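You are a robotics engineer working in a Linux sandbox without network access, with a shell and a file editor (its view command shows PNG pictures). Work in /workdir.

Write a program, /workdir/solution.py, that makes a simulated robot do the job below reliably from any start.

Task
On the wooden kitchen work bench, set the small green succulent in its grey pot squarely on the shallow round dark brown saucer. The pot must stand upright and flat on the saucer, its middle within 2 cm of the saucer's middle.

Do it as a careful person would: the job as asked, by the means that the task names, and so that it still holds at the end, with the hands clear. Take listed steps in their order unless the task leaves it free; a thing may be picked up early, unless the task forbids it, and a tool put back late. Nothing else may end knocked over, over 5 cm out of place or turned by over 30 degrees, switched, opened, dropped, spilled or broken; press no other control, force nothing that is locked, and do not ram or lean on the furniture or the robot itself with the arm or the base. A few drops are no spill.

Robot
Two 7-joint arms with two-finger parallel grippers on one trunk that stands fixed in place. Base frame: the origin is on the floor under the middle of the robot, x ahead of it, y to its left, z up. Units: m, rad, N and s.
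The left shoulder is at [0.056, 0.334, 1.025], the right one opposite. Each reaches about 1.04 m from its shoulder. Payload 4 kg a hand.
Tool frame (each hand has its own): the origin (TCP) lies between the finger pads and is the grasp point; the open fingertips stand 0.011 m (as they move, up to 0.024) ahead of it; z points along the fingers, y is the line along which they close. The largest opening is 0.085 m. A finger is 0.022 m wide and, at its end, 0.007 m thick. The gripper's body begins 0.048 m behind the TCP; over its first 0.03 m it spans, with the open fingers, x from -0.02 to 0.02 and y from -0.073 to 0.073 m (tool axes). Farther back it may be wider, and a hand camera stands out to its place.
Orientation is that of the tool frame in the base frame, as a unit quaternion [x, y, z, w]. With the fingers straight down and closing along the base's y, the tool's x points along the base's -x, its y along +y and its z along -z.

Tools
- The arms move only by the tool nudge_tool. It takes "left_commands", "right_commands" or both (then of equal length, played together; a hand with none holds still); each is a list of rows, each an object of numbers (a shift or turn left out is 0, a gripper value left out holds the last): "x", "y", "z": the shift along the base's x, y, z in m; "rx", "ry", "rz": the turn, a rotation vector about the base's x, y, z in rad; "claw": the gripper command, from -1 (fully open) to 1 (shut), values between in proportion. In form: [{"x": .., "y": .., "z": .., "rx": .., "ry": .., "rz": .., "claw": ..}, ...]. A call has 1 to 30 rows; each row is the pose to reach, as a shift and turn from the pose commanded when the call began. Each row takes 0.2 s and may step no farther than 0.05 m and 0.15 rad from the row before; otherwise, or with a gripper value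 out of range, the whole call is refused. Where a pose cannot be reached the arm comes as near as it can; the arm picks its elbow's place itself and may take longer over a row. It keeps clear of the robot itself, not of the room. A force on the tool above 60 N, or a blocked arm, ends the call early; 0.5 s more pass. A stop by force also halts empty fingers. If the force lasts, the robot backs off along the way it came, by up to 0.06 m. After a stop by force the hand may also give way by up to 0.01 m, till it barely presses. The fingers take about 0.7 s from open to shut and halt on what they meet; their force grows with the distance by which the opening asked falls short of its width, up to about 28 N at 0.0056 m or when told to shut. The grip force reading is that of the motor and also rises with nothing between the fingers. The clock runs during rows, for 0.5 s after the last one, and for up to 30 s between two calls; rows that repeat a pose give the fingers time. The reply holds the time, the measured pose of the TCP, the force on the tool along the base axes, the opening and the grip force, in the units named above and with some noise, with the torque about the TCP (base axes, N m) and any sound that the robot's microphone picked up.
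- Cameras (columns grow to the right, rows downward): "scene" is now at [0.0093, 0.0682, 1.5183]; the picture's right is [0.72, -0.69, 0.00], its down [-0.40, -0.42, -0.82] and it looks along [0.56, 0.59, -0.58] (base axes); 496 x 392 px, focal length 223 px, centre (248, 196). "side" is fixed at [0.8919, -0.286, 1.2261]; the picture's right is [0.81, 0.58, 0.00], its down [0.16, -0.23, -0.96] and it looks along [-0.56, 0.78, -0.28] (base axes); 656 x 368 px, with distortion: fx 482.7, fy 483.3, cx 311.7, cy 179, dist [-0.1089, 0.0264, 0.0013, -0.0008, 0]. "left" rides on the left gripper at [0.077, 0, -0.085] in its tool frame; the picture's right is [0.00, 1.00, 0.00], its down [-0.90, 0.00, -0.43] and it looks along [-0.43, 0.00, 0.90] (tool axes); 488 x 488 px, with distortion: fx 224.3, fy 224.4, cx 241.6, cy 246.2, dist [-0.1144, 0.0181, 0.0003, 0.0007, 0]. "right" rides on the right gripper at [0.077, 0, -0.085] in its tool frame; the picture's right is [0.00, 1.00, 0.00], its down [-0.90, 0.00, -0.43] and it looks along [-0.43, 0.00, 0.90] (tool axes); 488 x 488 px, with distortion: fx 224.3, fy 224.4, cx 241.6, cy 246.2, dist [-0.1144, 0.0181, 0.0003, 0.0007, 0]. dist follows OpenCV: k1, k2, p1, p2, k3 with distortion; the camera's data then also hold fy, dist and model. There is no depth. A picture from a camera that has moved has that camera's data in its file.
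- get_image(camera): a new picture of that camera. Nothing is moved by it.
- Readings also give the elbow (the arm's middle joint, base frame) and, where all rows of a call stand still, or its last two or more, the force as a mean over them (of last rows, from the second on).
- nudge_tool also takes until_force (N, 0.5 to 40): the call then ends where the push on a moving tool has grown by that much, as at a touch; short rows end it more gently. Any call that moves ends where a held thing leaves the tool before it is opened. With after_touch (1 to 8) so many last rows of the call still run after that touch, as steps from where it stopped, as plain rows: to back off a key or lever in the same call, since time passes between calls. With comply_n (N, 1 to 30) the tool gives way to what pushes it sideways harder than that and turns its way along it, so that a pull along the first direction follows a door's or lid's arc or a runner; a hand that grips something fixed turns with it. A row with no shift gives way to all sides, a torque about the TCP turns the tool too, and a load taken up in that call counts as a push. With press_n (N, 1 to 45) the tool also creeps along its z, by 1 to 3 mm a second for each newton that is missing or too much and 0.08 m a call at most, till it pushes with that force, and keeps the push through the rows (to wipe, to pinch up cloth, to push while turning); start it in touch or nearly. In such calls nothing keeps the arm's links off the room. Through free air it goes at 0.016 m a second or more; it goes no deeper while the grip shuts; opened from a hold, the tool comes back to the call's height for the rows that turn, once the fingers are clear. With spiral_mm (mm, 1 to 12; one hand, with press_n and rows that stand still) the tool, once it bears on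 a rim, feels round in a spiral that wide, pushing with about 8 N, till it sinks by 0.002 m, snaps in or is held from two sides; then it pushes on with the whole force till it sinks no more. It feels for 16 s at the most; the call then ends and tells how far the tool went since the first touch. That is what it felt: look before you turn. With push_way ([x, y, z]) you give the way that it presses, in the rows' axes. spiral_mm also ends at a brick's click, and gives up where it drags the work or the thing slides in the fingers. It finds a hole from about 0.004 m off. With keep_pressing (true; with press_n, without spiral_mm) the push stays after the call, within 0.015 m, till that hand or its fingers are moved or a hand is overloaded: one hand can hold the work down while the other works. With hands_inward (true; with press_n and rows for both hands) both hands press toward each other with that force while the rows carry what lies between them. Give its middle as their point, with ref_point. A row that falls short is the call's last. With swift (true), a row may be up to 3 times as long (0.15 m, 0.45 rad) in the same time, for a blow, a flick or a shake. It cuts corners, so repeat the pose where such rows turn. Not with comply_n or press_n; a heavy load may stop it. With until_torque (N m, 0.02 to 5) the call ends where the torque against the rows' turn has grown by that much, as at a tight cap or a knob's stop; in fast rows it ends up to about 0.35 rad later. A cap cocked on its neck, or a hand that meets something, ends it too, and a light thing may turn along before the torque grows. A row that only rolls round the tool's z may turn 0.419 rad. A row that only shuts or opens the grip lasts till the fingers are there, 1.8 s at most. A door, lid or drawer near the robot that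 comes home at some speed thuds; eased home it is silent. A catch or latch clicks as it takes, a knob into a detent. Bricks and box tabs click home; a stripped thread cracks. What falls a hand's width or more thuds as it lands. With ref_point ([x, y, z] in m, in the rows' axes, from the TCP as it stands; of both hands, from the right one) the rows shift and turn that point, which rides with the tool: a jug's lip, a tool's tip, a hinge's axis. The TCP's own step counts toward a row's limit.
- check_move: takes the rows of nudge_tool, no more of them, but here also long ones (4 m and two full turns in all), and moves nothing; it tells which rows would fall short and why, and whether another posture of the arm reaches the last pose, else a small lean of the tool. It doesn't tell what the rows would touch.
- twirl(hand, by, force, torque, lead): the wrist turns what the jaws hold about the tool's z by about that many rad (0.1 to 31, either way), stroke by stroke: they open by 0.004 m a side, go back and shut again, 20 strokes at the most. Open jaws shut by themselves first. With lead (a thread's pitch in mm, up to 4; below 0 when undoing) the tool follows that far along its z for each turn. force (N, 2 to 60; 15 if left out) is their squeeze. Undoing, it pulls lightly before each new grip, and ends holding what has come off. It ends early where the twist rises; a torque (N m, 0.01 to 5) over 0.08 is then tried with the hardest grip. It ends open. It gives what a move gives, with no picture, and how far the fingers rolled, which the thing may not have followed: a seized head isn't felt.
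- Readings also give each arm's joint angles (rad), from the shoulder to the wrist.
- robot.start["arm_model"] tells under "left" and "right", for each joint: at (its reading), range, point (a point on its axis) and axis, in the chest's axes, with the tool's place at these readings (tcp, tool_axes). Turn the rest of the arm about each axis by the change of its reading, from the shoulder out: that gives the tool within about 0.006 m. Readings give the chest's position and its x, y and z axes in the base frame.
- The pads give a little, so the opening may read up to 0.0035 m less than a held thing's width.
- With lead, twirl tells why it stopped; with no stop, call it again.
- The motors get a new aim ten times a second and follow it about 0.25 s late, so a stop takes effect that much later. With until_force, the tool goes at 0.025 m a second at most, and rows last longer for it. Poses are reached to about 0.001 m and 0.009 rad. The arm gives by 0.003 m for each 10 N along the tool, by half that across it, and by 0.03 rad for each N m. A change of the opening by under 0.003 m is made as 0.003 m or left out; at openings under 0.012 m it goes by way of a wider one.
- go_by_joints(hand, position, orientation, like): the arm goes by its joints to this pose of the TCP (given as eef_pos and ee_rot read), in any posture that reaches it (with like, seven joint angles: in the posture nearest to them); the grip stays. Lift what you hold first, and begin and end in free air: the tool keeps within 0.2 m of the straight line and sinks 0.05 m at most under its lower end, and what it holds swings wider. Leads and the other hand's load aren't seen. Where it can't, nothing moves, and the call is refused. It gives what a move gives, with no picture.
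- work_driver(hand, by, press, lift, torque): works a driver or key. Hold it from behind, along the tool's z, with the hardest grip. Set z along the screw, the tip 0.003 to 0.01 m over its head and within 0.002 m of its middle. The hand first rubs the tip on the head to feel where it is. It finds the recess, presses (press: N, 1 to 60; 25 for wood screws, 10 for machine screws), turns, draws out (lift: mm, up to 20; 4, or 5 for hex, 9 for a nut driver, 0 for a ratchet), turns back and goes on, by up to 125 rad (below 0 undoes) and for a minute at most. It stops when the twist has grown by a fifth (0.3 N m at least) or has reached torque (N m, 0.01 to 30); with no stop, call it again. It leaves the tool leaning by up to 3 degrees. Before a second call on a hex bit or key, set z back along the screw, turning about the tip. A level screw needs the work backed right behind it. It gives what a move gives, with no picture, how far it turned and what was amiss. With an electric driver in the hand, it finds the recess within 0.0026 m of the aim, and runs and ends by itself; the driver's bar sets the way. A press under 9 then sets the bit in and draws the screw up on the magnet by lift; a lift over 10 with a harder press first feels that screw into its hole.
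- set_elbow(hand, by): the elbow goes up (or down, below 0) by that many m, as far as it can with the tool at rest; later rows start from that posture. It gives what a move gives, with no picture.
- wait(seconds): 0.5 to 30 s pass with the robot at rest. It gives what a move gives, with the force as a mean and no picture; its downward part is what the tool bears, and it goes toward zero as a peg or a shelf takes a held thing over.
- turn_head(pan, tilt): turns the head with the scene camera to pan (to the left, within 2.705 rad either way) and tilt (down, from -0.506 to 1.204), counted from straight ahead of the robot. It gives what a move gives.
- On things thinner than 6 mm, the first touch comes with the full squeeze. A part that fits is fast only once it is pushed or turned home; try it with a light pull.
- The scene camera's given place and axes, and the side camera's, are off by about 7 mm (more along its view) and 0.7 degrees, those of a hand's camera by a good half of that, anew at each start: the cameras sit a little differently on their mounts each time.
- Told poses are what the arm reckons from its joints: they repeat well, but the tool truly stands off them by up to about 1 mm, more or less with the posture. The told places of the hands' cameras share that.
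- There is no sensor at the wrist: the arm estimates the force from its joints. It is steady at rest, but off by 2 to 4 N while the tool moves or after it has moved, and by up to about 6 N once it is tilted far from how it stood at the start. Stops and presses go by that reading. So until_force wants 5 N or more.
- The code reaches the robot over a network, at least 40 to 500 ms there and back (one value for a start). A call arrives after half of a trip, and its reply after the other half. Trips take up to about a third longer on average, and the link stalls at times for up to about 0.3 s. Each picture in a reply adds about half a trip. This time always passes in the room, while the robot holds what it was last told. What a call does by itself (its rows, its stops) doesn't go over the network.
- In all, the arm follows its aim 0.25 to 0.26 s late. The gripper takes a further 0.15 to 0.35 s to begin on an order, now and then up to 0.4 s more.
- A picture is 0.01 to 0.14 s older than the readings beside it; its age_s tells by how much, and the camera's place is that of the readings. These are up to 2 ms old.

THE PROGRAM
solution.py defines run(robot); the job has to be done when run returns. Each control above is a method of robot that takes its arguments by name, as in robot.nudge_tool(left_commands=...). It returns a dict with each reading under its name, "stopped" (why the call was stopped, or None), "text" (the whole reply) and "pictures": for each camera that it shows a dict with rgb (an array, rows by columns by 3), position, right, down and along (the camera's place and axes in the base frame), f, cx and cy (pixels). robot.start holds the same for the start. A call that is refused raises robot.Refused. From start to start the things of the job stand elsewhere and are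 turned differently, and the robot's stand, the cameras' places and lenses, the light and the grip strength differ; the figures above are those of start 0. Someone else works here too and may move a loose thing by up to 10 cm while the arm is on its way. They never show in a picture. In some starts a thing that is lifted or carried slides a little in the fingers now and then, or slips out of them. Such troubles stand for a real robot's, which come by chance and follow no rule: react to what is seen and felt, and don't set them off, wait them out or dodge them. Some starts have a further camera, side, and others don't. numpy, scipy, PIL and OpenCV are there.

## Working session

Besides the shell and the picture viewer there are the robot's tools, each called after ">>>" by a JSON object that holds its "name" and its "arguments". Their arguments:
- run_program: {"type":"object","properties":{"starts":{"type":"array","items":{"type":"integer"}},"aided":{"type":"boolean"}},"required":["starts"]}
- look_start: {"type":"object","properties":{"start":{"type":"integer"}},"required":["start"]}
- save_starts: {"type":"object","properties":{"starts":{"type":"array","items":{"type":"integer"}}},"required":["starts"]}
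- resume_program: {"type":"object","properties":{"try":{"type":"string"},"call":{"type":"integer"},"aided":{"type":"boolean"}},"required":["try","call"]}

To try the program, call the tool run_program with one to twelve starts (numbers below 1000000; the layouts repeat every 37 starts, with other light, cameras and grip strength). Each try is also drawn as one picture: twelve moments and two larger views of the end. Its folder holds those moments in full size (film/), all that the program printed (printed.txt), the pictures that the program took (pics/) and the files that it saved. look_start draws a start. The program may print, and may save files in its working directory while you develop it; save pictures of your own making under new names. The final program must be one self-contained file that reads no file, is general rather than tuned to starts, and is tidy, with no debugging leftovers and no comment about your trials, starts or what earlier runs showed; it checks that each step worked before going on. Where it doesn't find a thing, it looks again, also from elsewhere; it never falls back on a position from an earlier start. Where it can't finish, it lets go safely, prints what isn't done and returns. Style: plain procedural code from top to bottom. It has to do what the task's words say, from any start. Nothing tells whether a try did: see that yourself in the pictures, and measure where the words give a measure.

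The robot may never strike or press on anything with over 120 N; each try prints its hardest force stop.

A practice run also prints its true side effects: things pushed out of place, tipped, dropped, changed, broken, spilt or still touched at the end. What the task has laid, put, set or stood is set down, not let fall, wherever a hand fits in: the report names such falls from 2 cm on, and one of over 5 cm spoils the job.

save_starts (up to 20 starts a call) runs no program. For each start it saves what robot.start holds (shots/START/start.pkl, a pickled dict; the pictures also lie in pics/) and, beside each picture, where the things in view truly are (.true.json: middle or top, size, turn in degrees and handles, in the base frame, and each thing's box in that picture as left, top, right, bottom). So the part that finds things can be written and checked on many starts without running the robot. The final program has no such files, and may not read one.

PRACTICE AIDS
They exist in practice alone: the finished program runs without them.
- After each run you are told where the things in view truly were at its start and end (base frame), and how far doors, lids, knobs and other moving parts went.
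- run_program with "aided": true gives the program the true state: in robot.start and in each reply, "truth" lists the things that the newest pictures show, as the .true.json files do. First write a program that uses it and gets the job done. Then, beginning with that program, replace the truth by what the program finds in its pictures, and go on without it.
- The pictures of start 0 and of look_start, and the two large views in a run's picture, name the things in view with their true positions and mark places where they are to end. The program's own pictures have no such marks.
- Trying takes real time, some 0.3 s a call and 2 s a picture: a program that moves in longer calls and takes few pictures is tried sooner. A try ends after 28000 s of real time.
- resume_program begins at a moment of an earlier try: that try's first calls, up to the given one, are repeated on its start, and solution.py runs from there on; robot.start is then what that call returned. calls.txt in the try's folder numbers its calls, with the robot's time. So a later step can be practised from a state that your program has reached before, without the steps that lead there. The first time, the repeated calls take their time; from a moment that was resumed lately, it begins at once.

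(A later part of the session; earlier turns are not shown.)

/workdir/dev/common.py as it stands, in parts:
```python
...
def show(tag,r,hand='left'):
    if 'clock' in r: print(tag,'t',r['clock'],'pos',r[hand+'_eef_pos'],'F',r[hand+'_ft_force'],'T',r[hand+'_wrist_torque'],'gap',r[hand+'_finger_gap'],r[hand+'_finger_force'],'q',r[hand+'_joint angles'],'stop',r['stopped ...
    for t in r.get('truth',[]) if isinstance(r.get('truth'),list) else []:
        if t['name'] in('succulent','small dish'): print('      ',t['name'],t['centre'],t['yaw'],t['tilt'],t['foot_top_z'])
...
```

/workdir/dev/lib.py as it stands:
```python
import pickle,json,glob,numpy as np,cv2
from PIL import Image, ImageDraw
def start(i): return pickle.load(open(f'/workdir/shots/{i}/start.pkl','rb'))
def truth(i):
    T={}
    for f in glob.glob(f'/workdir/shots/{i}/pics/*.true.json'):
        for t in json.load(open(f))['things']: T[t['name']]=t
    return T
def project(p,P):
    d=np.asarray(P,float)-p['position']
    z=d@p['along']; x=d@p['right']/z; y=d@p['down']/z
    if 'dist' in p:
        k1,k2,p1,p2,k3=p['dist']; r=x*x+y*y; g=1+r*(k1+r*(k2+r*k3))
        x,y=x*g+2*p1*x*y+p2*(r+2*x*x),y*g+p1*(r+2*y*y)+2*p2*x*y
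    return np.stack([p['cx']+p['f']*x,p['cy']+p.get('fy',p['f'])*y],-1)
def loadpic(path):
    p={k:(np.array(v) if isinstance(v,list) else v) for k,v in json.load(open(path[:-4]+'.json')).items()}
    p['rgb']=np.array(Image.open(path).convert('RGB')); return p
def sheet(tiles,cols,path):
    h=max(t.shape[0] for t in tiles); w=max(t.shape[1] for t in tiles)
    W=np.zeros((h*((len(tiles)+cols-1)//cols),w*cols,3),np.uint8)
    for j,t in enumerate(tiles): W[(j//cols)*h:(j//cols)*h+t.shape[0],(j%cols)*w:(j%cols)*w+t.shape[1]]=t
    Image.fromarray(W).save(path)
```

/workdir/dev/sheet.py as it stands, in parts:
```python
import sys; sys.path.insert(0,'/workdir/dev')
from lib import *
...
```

View /tmp/a.png

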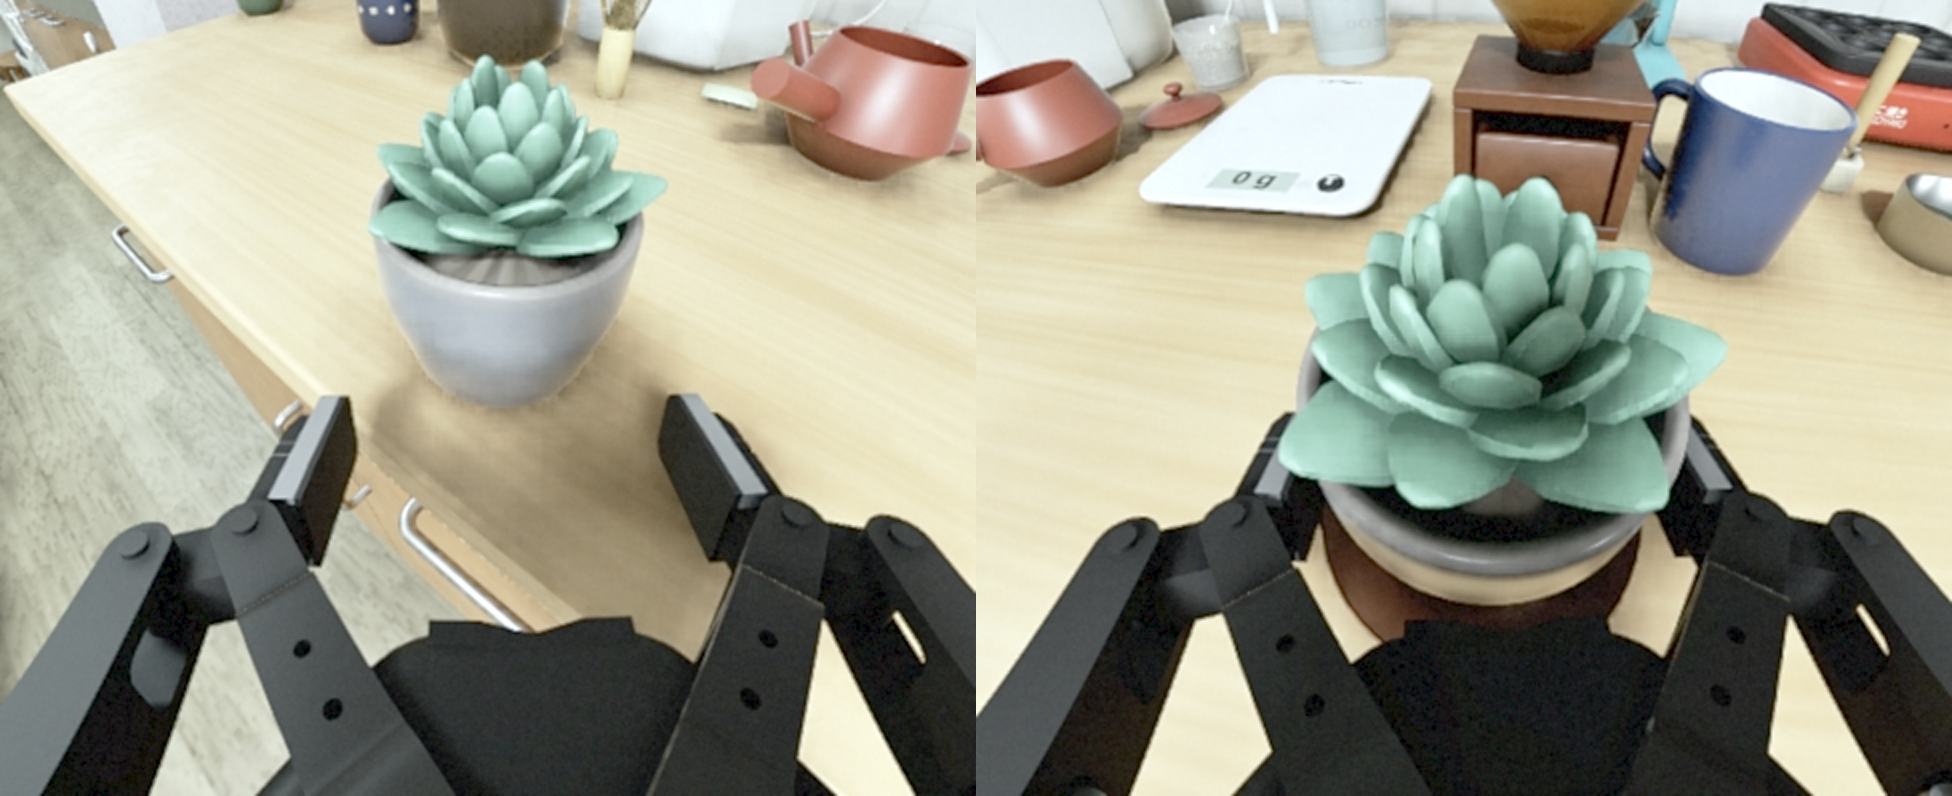

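```bash
cd /workdir; cat >> dev/lib.py <<'E'
from scipy.spatial.transform import Rotation as Rot
np.set_printoptions(precision=2,suppress=True,linewidth=200)
def mount(p,r,hand):
    R=Rot.from_quat(r[hand+'_ee_rot']).as_matrix(); t=np.array(r[hand+'_eef_pos'])
    return R.T@(p['position']-t), R.T@np.stack([p['right'],p['down'],p['along']],1)
def logs(pat='runs/005_start*'):
    return {int(f.split('start')[1].split('/')[0]):pickle.load(open(f,'rb')) for f in sorted(glob.glob('/workdir/'+pat+'/log.pkl'))}
E
cat > /tmp/a.py <<'E'
import sys; sys.path.insert(0,'/workdir/dev')
from lib import *
a=np.radians(25.5); N=np.array([[0,1,0],[-np.cos(a),0,-np.sin(a)],[-np.sin(a),0,np.cos(a)]]).T
for i,L in list(logs().items())[:3]:
    s=start(i); t,M=mount(s['pictures']['left'],s,'left'); print(i,'start',t*1000,np.degrees(Rot.from_matrix(M@N.T).as_rotvec()))
    for e in L[:8]:
        if e['cam']=='left':
            t,M=mount(e['pic'],e['r'],'left'); print('  ',e['tag'],t*1000,np.degrees(Rot.from_matrix(M@N.T).as_rotvec()))
ims=[start(i)['pictures'][h]['rgb'].max(2) for i in range(20) for h in('left','right')]
m=np.mean([im<45 for im in ims],0)
m=cv2.resize((m[244:]*255).astype(np.uint8),None,fx=4,fy=4,interpolation=cv2.INTER_CUBIC)
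m=cv2.cvtColor(m,cv2.COLOR_GRAY2RGB)
for k in range(0,488,20):
    m[::4,4*k+2]=(255,0,0); cv2.putText(m,str(k),(4*k,15),0,0.5,(0,255,0))
for k in range(260,488,20):
    m[4*(k-244)+2,::4]=(255,0,0); cv2.putText(m,str(k),(0,4*(k-244)),0,0.5,(0,255,0))
Image.fromarray(m).save('/tmp/a.png')
E
python3 /tmp/a.py
```

```text
0 start [ 77.    0.7 -83.8] [ 0.02  0.09 -0.08]
   lookout [ 76.33  -0.46 -84.32] [-0.03 -0.01  0.02]
   app0.11 [ 75.77  -0.84 -84.22] [ 0.04 -0.05 -0.01]
   app0.035 [ 76.44  -0.8  -84.16] [ 0.   -0.05  0.02]
   in [ 76.24  -1.03 -84.35] [ 0.1  -0.06  0.04]
   shut [ 76.2   -0.75 -83.96] [ 0.02 -0.07  0.01]
   lift [ 76.45  -0.66 -84.27] [ 0.03 -0.09  0.06]
   carry [ 76.44  -0.85 -83.96] [-0.02 -0.04  0.  ]
1 start [ 76.1   0.  -84.3] [0.04 0.06 0.09]
   lookout [ 76.46  -0.12 -83.18] [-0.09 -0.02 -0.01]
   app0.11 [ 76.58   0.2  -83.64] [-0.01 -0.08  0.04]
   app0.035 [ 76.53   0.13 -83.93] [-0.04 -0.03  0.06]
   in [ 76.6   -0.06 -83.96] [-0.03  0.02 -0.01]
   shut [ 76.68   0.19 -83.59] [0.05 0.01 0.01]
   lift [ 76.6   -0.56 -83.66] [-0.11  0.   -0.02]
   carry [ 76.9   -0.38 -83.82] [-0.08  0.05 -0.06]
13 start [ 76.9   1.  -84. ] [-0.    0.1  -0.11]
   lookout [ 76.18  -0.27 -84.76] [ 0.06 -0.04 -0.04]
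   app0.11 [ 75.97  -0.59 -84.16] [ 0.02 -0.13 -0.05]
   app0.035 [ 76.29  -0.55 -84.78] [ 0.04 -0.1  -0.09]
   in [ 76.62  -0.36 -84.75] [ 0.02 -0.01 -0.02]
   shut [ 75.99  -0.58 -84.98] [ 0.01 -0.02 -0.03]
   lift [ 75.71  -0.84 -84.62] [ 0.15 -0.08 -0.07]
   carry [ 76.53  -1.2  -84.92] [ 0.   -0.02 -0.1 ]
```

View /tmp/a.png

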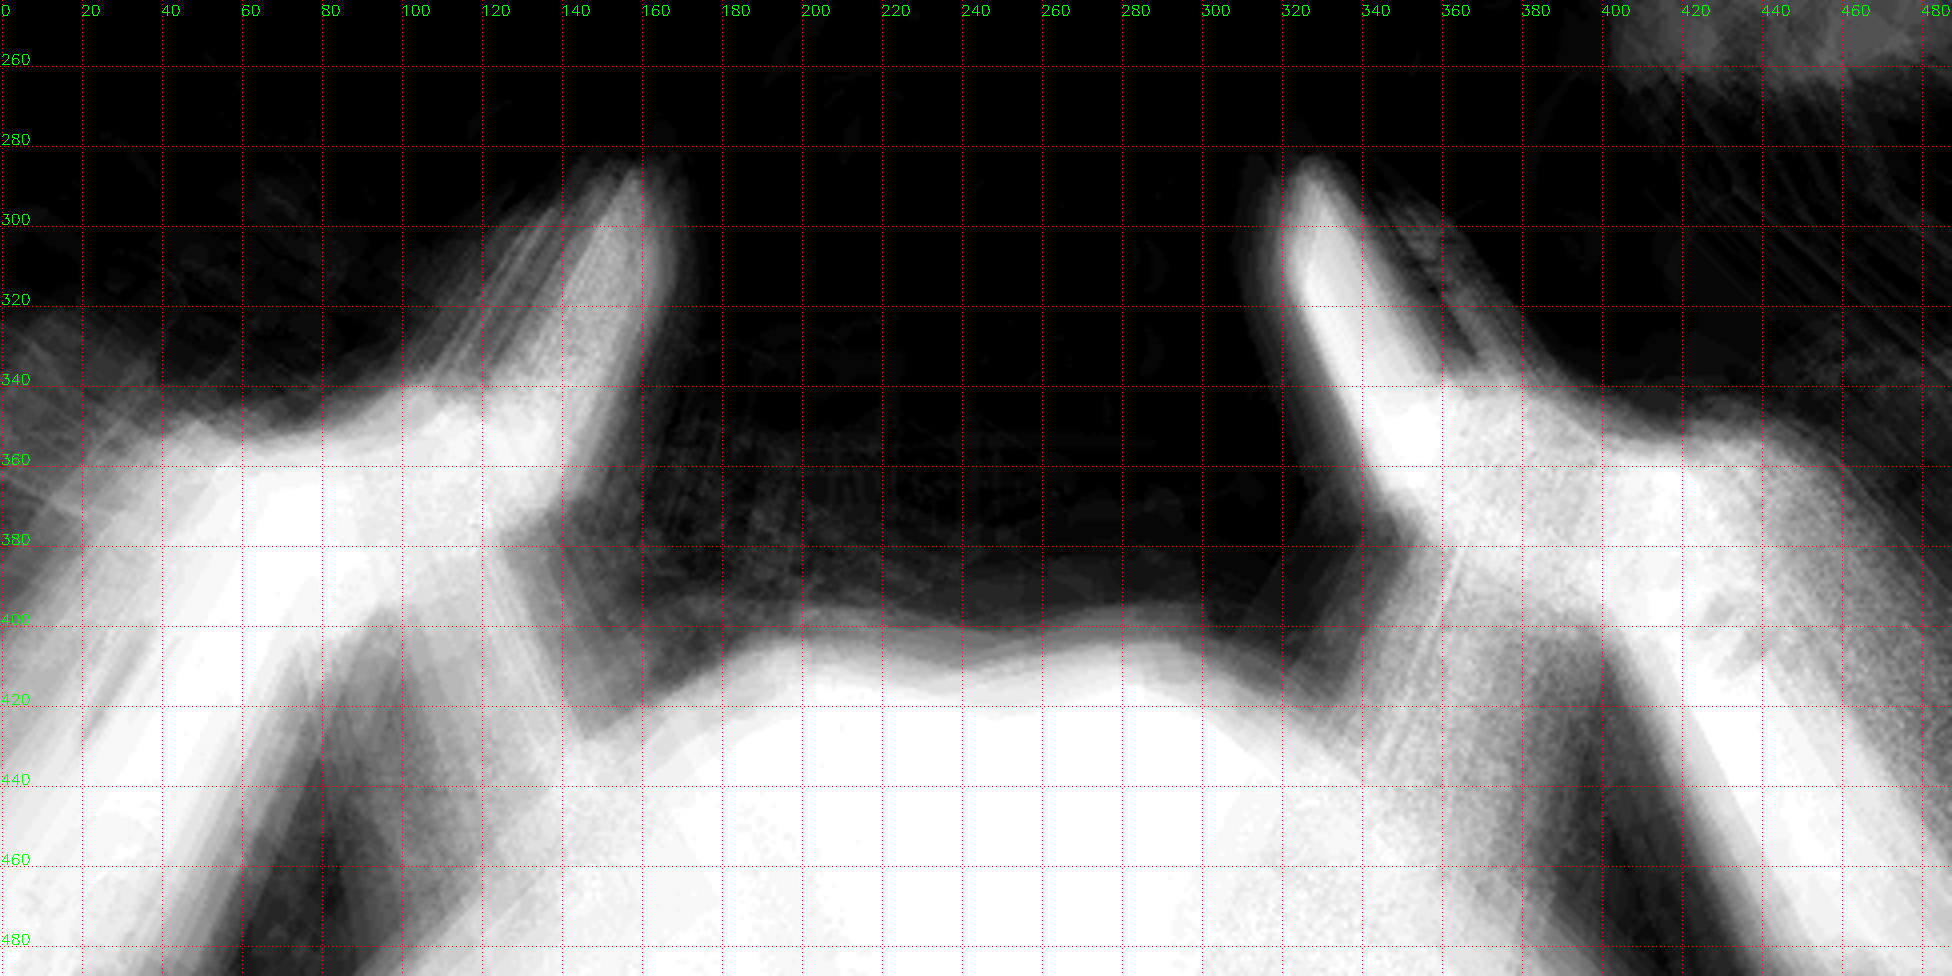

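```bash
cd /workdir; cat > /tmp/a.py <<'E'
import sys; sys.path.insert(0,'/workdir/dev')
from lib import *
L=logs()
best=None
tiles=[]
for i,tag in ((13,'out'),):
    e=[e for e in L[i] if e['tag']==tag][0]
    im=e['pic']['rgb'][264:]
    im=(255*(im/255.)**0.6).astype(np.uint8)
    m=cv2.resize(im,None,fx=4,fy=4,interpolation=cv2.INTER_CUBIC)
    for k in range(0,488,20):
        m[::4,4*k+2]=(255,0,0); cv2.putText(m,str(k),(4*k,15),0,0.5,(0,0,255))
    for k in range(280,488,20):
        m[4*(k-264)+2,::4]=(255,0,0); cv2.putText(m,str(k),(0,4*(k-264)),0,0.5,(0,0,255))
    a=np.radians(25.5); N=np.array([[0,1,0],[-np.cos(a),0,-np.sin(a)],[-np.sin(a),0,np.cos(a)]])
    p=dict(e['pic']); p['position']=np.array([0.0765,0,-0.084]); p['right'],p['down'],p['along']=N
    for s in(1,-1):
        for x in (0.011,-0.011):
            for z in (0.011,-0.0265):
                u,v=project(p,[x,s*0.0426,z]); print(s,x,z,u,v); cv2.circle(m,(int(4*u+2),int(4*(v-264)+2)),4,(0,255,0),-1)
    tiles.append(m)
sheet(tiles,1,'/tmp/a.png')
E
python3 /tmp/a.py
```

```text
1 0.011 0.011 323.9916486852227 281.4561152101572
1 0.011 -0.0265 355.18599913517176 337.84168398507705
1 -0.011 0.011 317.27430408126037 313.8553432794358
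1 -0.011 -0.0265 341.92820466989986 373.87735583356186
-1 0.011 0.011 159.34805948001735 281.41855102524244
-1 0.011 -0.0265 128.33828397452626 337.69830937246644
-1 -0.011 0.011 166.06783132216165 313.7884284237371
-1 -0.011 -0.0265 141.59997677076942 373.6964488967188
```

View /tmp/a.png

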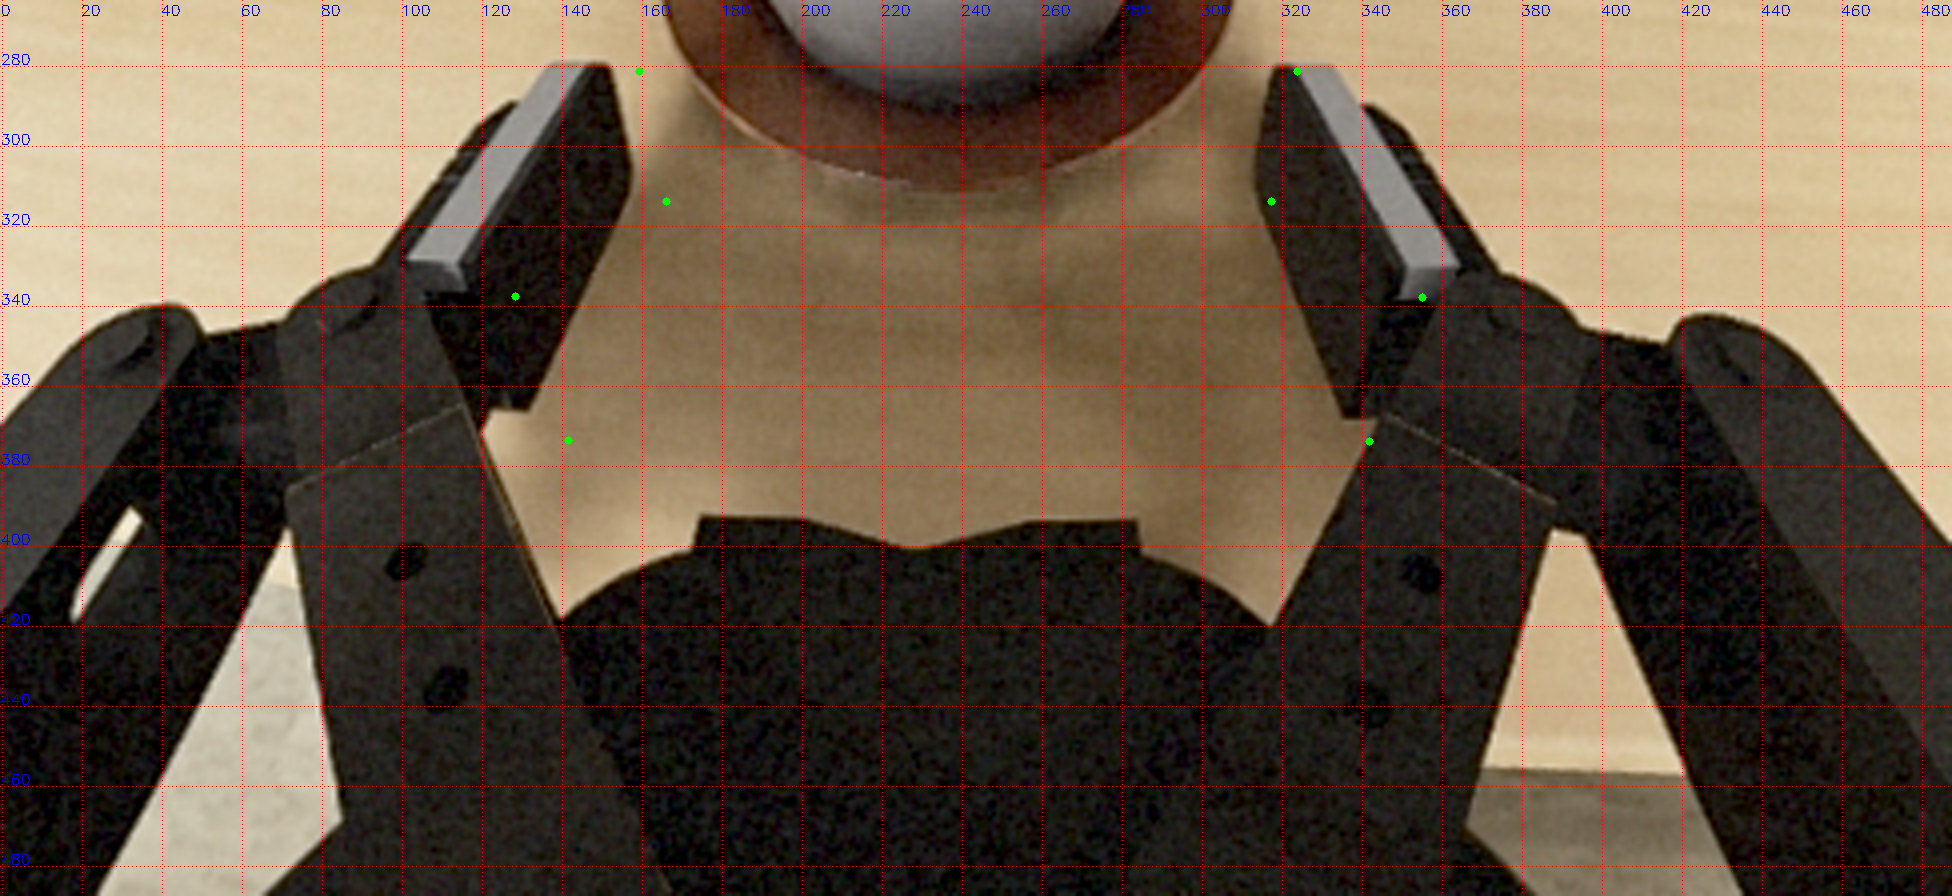

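```bash
cd /workdir && ls -la . dev runs && cat dev/lib.py dev/kin.py dev/common.py dev/sheet.py
```

```text
.:
total 36
drwxr-xr-x  7 agent agent 4096 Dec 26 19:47 .
drwxr-xr-x 22 root  root  4096 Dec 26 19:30 ..
drwxr-xr-x  2 agent agent 4096 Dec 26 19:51 dev
drwxr-xr-x  2 agent agent 4096 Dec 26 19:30 pics
drwxr-xr-x 13 agent agent 4096 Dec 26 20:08 runs
drwxr-xr-x 22 agent agent 4096 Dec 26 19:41 shots
-rw-r--r--  1 agent agent 7053 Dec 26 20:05 solution.py
drwxr-xr-x  3 agent agent 4096 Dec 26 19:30 start0

dev:
total 24
drwxr-xr-x 2 agent agent 4096 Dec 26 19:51 .
drwxr-xr-x 7 agent agent 4096 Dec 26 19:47 ..
-rw-r--r-- 1 agent agent 1210 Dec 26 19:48 common.py
-rw-r--r-- 1 agent agent 1213 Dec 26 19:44 kin.py
-rw-r--r-- 1 agent agent 1611 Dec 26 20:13 lib.py
-rw-r--r-- 1 agent agent  433 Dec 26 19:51 sheet.py

runs:
total 52
drwxr-xr-x 13 agent agent 4096 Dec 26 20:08 .
drwxr-xr-x  7 agent agent 4096 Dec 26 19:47 ..
drwxr-xr-x  4 agent agent 4096 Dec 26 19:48 002_start10
drwxr-xr-x  4 agent agent 4096 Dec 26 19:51 003_start10
drwxr-xr-x  4 agent agent 4096 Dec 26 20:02 004_start10
drwxr-xr-x  4 agent agent 4096 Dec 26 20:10 005_start0
drwxr-xr-x  4 agent agent 4096 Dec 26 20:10 005_start1
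drwxr-xr-x  4 agent agent 4096 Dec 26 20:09 005_start12
drwxr-xr-x  4 agent agent 4096 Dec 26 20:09 005_start13
drwxr-xr-x  4 agent agent 4096 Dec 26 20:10 005_start17
drwxr-xr-x  4 agent agent 4096 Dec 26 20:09 005_start18
drwxr-xr-x  4 agent agent 4096 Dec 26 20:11 005_start3
drwxr-xr-x  4 agent agent 4096 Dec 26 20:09 005_start9
import pickle,json,glob,numpy as np,cv2
from PIL import Image, ImageDraw
def start(i): return pickle.load(open(f'/workdir/shots/{i}/start.pkl','rb'))
def truth(i):
    T={}
    for f in glob.glob(f'/workdir/shots/{i}/pics/*.true.json'):
        for t in json.load(open(f))['things']: T[t['name']]=t
    return T
def project(p,P):
    d=np.asarray(P,float)-p['position']
    z=d@p['along']; x=d@p['right']/z; y=d@p['down']/z
    if 'dist' in p:
        k1,k2,p1,p2,k3=p['dist']; r=x*x+y*y; g=1+r*(k1+r*(k2+r*k3))
        x,y=x*g+2*p1*x*y+p2*(r+2*x*x),y*g+p1*(r+2*y*y)+2*p2*x*y
    return np.stack([p['cx']+p['f']*x,p['cy']+p.get('fy',p['f'])*y],-1)
def loadpic(path):
    p={k:(np.array(v) if isinstance(v,list) else v) for k,v in json.load(open(path[:-4]+'.json')).items()}
    p['rgb']=np.array(Image.open(path).convert('RGB')); return p
def sheet(tiles,cols,path):
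    h=max(t.shape[0] for t in tiles); w=max(t.shape[1] for t in tiles)
    W=np.zeros((h*((len(tiles)+cols-1)//cols),w*cols,3),np.uint8)
    for j,t in enumerate(tiles): W[(j//cols)*h:(j//cols)*h+t.shape[0],(j%cols)*w:(j%cols)*w+t.shape[1]]=t
    Image.fromarray(W).save(path)
from scipy.spatial.transform import Rotation as Rot
np.set_printoptions(precision=2,suppress=True,linewidth=200)
def mount(p,r,hand):
    R=Rot.from_quat(r[hand+'_ee_rot']).as_matrix(); t=np.array(r[hand+'_eef_pos'])
    return R.T@(p['position']-t), R.T@np.stack([p['right'],p['down'],p['along']],1)
def logs(pat='runs/005_start*'):
    return {int(f.split('start')[1].split('/')[0]):pickle.load(open(f,'rb')) for f in sorted(glob.glob('/workdir/'+pat+'/log.pkl'))}
import numpy as np
from scipy.spatial.transform import Rotation as Rot
def fk(m,q,chest):
    R=np.eye(3); t=np.zeros(3); pts=[]; axs=[]
    for a,p,d in zip(m['axis'],m['point'],np.asarray(q)-m['at']):
        a=np.array(a)/np.linalg.norm(a); p=np.array(p)
        pts.append(R@p+t+chest); axs.append(R@a)
        K=np.array([[0,-a[2],a[1]],[a[2],0,-a[0]],[-a[1],a[0],0]])
        Q=np.eye(3)+np.sin(d)*K+(1-np.cos(d))*K@K
        t=R@(p-Q@p)+t; R=R@Q
    return R@np.array(m['tcp'])+t+chest,R@np.array(m['tool_axes']).T,np.array(pts),np.array(axs)
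def ik(m,chest,pos,rot,q0,it=80):
    q=np.array(q0,float); lo,hi=np.array(m['range']).T
    for _ in range(it):
        p,R,pts,axs=fk(m,q,chest)
        e=np.r_[pos-p,0.3*Rot.from_matrix(rot@R.T).as_rotvec()]
        if np.linalg.norm(e)<3e-4: break
        J=np.r_[np.cross(axs,p-pts).T,0.3*axs.T]
        dq=J.T@np.linalg.solve(J@J.T+1e-3*np.eye(6),e)
        dq*=min(1,0.3/np.abs(dq).max())
        q=np.clip(q+dq,lo+0.05,hi-0.05)
    return q,np.linalg.norm(e)
def orient(yaw,pitch):
    z=np.array([np.cos(yaw)*np.cos(pitch),np.sin(yaw)*np.cos(pitch),-np.sin(pitch)])
    y=np.array([np.sin(yaw),-np.cos(yaw),0])
    return np.stack([np.cross(y,z),y,z],1)

def pose(r,hand):
    return np.array(r[hand+'_eef_pos']),Rot.from_quat(r[hand+'_ee_rot']).as_matrix()
def show(tag,r,hand='left'):
    if 'clock' in r: print(tag,'t',r['clock'],'pos',r[hand+'_eef_pos'],'F',r[hand+'_ft_force'],'T',r[hand+'_wrist_torque'],'gap',r[hand+'_finger_gap'],r[hand+'_finger_force'],'q',r[hand+'_joint angles'],'stop',r['stopped'],list(r.get('pictures',{})))
    for t in r.get('truth',[]) if isinstance(r.get('truth'),list) else []:
        if t['name'] in('succulent','small dish'): print('      ',t['name'],t['centre'],t['yaw'],t['tilt'],t['foot_top_z'])
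def move(robot,r,hand,pos,rot=None,step=0.03,claw=None,**kw):
    p,R=pose(r,hand); d=np.asarray(pos)-p
    w=Rot.from_matrix(rot@R.T).as_rotvec() if rot is not None else np.zeros(3)
    n=int(min(30,max(1,np.ceil(max(np.linalg.norm(d)/step,np.linalg.norm(w)/0.12)))))
    rows=[]
    for k in range(1,n+1):
        v=np.r_[d,w]*k/n
        row=dict(zip(('x','y','z','rx','ry','rz'),map(float,v)))
        if claw is not None: row['claw']=claw
        rows.append(row)
    return robot.nudge_tool(**{hand+'_commands':rows},**kw)
def tr(r,name):
    for t in r['truth']:
        if t['name']==name: return np.array(t['centre'])
import sys; sys.path.insert(0,'/workdir/dev')
from lib import *
d=sys.argv[1]; cams=sys.argv[2].split(','); fs=[f for f in sorted(glob.glob(d+'/pics/*.png')) if any(f.endswith(c+'.png') for c in cams)]
if len(sys.argv)>3: fs=eval('fs['+sys.argv[3]+']')
tiles=[]
for f in fs:
    im=Image.open(f).convert('RGB'); ImageDraw.Draw(im).text((3,3),f.split('/')[-1],fill=(0,255,255)); tiles.append(np.array(im))
sheet(tiles,4,'/tmp/a.png')
```

```bash
cd /workdir && sed -n '/^def run/,$p' solution.py; ls shots/0 shots/0/pics; cat shots/0/pics/*left.true.json | head -80
```

```text
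def run(robot):
    S={'r':robot.start,'pot':None,'dish':None}
    r=robot.start; m=r['arm_model']['left']; ch=np.array(r['chest position'])
    def note(tag,r,cam='left'):
        S['r']=r
        g=robot.get_image(camera=cam) if cam else r
        t=th_(g,'succulent'); d=th_(g,'small dish')
        if t: S['pot']=np.array(t['centre'])
        if d: S['dish']=np.array(d['centre'])
        p,R=pose(r,'left')
        print(f"{tag:8s} t={r['clock']:5.1f}",'pot',t and (t['centre'],t['yaw'],t['tilt'],t['foot_top_z'][0]),'rel',t and np.round(1000*R.T@(S['pot']-p),1),'dish',d and (d['centre'],d['tilt']),'F',r['left_ft_force'],'gap',r['left_finger_gap'],r['left_finger_force'],(r['stopped'] or '')[:70],'SHORT' if 'out of reach' in r['text'] else '')
        if cam: LOG.append(dict(tag=tag,pic=g['pictures'][cam],cam=cam,pot=t,dish=d,r={k:v for k,v in r.items() if k not in('pictures','truth')}))
    rows={}
    for hand,sg in (('left',1),('right',-1)):
        p,R=pose(r,hand); sh=np.array([0.056,0.334*sg]); d=p[:2]-sh; a0=np.arctan2(d[1],d[0]); r0=np.linalg.norm(d); a1=sg*np.radians(80)
        ps=[]
        for k in range(1,25):
            s=k/24; a=a0+s*(a1-a0); rr=r0+min(1,2*s)*(0.37-r0)
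            ps.append((np.r_[sh+rr*np.array([np.cos(a),np.sin(a)]),p[2]+min(1,3*s)*(1.18-p[2])],Rot.from_rotvec([0,0,a-a0]).as_matrix()@R))
        rows[hand+'_commands']=rows_to(r,hand,ps)
    r=robot.nudge_tool(**rows); print(r['text'] if 'out of reach' in r['text'] else 'parked')
    r=robot.turn_head(pan=0.2,tilt=0.75); note('survey',r,'scene')
    pot=S['pot']; yaw=yaw_for(pot); print('yaw',np.degrees(yaw),np.degrees(yaw_for(S['dish'])))
    def at(c,yaw,back,h): return np.r_[c[:2],0.85+h]-back*np.array([np.cos(yaw),np.sin(yaw),0])
    R=orient(yaw,TH); p=at(pot,yaw,0.12,0.24)
    w=p-0.31*R[:,2]; az=np.arctan2(w[1]-0.334,w[0]-0.056)
    q,e=ik(m,ch,p,R,[-az,0.3,0,2.0,0,-0.7,0]); print(q.round(2),e)
    r=robot.go_by_joints(hand='left',position=list(p),orientation=list(Rot.from_matrix(R).as_quat()),like=list(q)); note('lookout',r); print(r['left_joint angles'])
    for back,h in ((0.12,0.11),(0.065,0.035)):
        for _ in range(3):
            pot=S['pot']
            r=move(robot,r,'left',at(pot,yaw,back,h),R,step=0.015); note(f'app{h}',r)
            if np.linalg.norm(S['pot']-pot)<0.003: break
    pot=S['pot']
    r=move(robot,r,'left',at(pot,yaw,0.006,0.035),R,step=0.005,until_force=12); note('in',r); print(r['left_joint angles'])
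    r=robot.nudge_tool(left_commands=[{'claw':1}]); note('shut',r)
    r=move(robot,r,'left',at(pot,yaw,0.006,0.035+0.028),R,step=0.007); note('lift',r)
    for rep in range(3):
        dish=S['dish']; y1=yaw_for(dish); a=S['pot']; y0=yaw; dist=np.linalg.norm((dish-a)[:2])
        if dist<0.004: break
        legs=[0.0,1.0] if dist<0.15 else [0.0,1-0.125/dist,1.0]
        for s0,s1 in zip(legs,legs[1:]):
            n=int(min(30,max(4,(s1-s0)*dist/0.015,(s1-s0)*abs(y1-y0)/0.06)))
            ps=[]
            for k in range(1,n+1):
                s=s0+(s1-s0)*(0.5-0.5*np.cos(np.pi*k/n)); yaw=y0+s*(y1-y0)
                ps.append((at(a+s*(dish-a),yaw,0.006,0.063),orient(yaw,TH)))
            r=robot.nudge_tool(left_commands=rows_to(r,'left',ps)); note('hover' if s1==1 else 'carry',r)
            if np.linalg.norm(S['dish']-dish)>0.004: break
    print(r['left_joint angles'])
    R=orient(yaw,TH); u=np.array([np.cos(yaw),np.sin(yaw),0])
    p,_=pose(r,'left'); tgt=p+S['dish']-S['pot']; tgt[2]=p[2]
    r=move(robot,r,'left',tgt,R); note('hover2',r); note('hoverS',r,'scene')
    tgt[2]=0.882
    r=move(robot,r,'left',tgt,R,step=0.002,until_force=6); note('down',r)
    r=robot.nudge_tool(left_commands=[{'claw':-1}]); note('open',r,None)
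    p,_=pose(r,'left')
    r=move(robot,r,'left',p-0.06*u,R,step=0.006); note('out',r)
    r=move(robot,r,'left',p-0.11*u+[0,0,0.06],R,step=0.02); note('out2',r)
    pickle.dump(LOG,open('log.pkl','wb'))
shots/0:
pics
start.pkl

shots/0/pics:
000_left.json
000_left.png
000_left.true.json
000_right.json
000_right.png
000_right.true.json
000_scene.json
000_scene.png
000_scene.true.json
000_side.json
000_side.png
000_side.true.json
{"time_s": 0.0, "things": [{"name": "succulent", "centre": [0.556, 0.826, 0.902], "size": [0.084, 0.084, 0.105], "yaw": -104.0, "tilt": 0, "foot_top_z": [0.85, 0.955], "box": [299, 370, 354, 434]}, {"name": "small dish", "centre": [0.57, 0.279, 0.86], "size": [0.11, 0.105, 0.019], "yaw": 123.0, "tilt": 0, "foot_top_z": [0.85, 0.869]}, {"name": "oil pot", "centre": [0.74, 0.11, 0.868], "size": [0.07, 0.067, 0.035], "yaw": 0.0, "tilt": 0, "foot_top_z": [0.85, 0.885]}, {"name": "fourth bench drawer", "centre": [0.615, -0.068, 0.704], "handles": [[0.401, -0.067, 0.722]], "moves": "slides", "axis": [-1.0, 0.0, 0.0], "now": 0.0, "shut_open": [0.0, 0.4], "box": [-14, 277, 66, 314]}, {"name": "sesame mortar", "centre": [0.77, -0.06, 0.882], "size": [0.14, 0.14, 0.065], "yaw": 0.0, "tilt": 0, "foot_top_z": [0.85, 0.915], "box": [-7, 402, 10, 426]}]}
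```

```bash
cd /workdir && cat > /tmp/v.py <<'E'
import sys; sys.path.insert(0,'/workdir/dev')
from lib import *
L=logs()
tiles=[]
for e in L[13]:
    im=Image.fromarray(e['pic']['rgb']); ImageDraw.Draw(im).text((3,3),e['tag'],fill=(0,255,255)); tiles.append(np.array(im))
print([e['tag'] for e in L[13]])
sheet(tiles,4,'/tmp/a.png')
E
python3 /tmp/v.py
```

```text
['survey', 'lookout', 'app0.11', 'app0.035', 'in', 'shut', 'lift', 'carry', 'hover', 'hover2', 'hoverS', 'down', 'out', 'out2']
```

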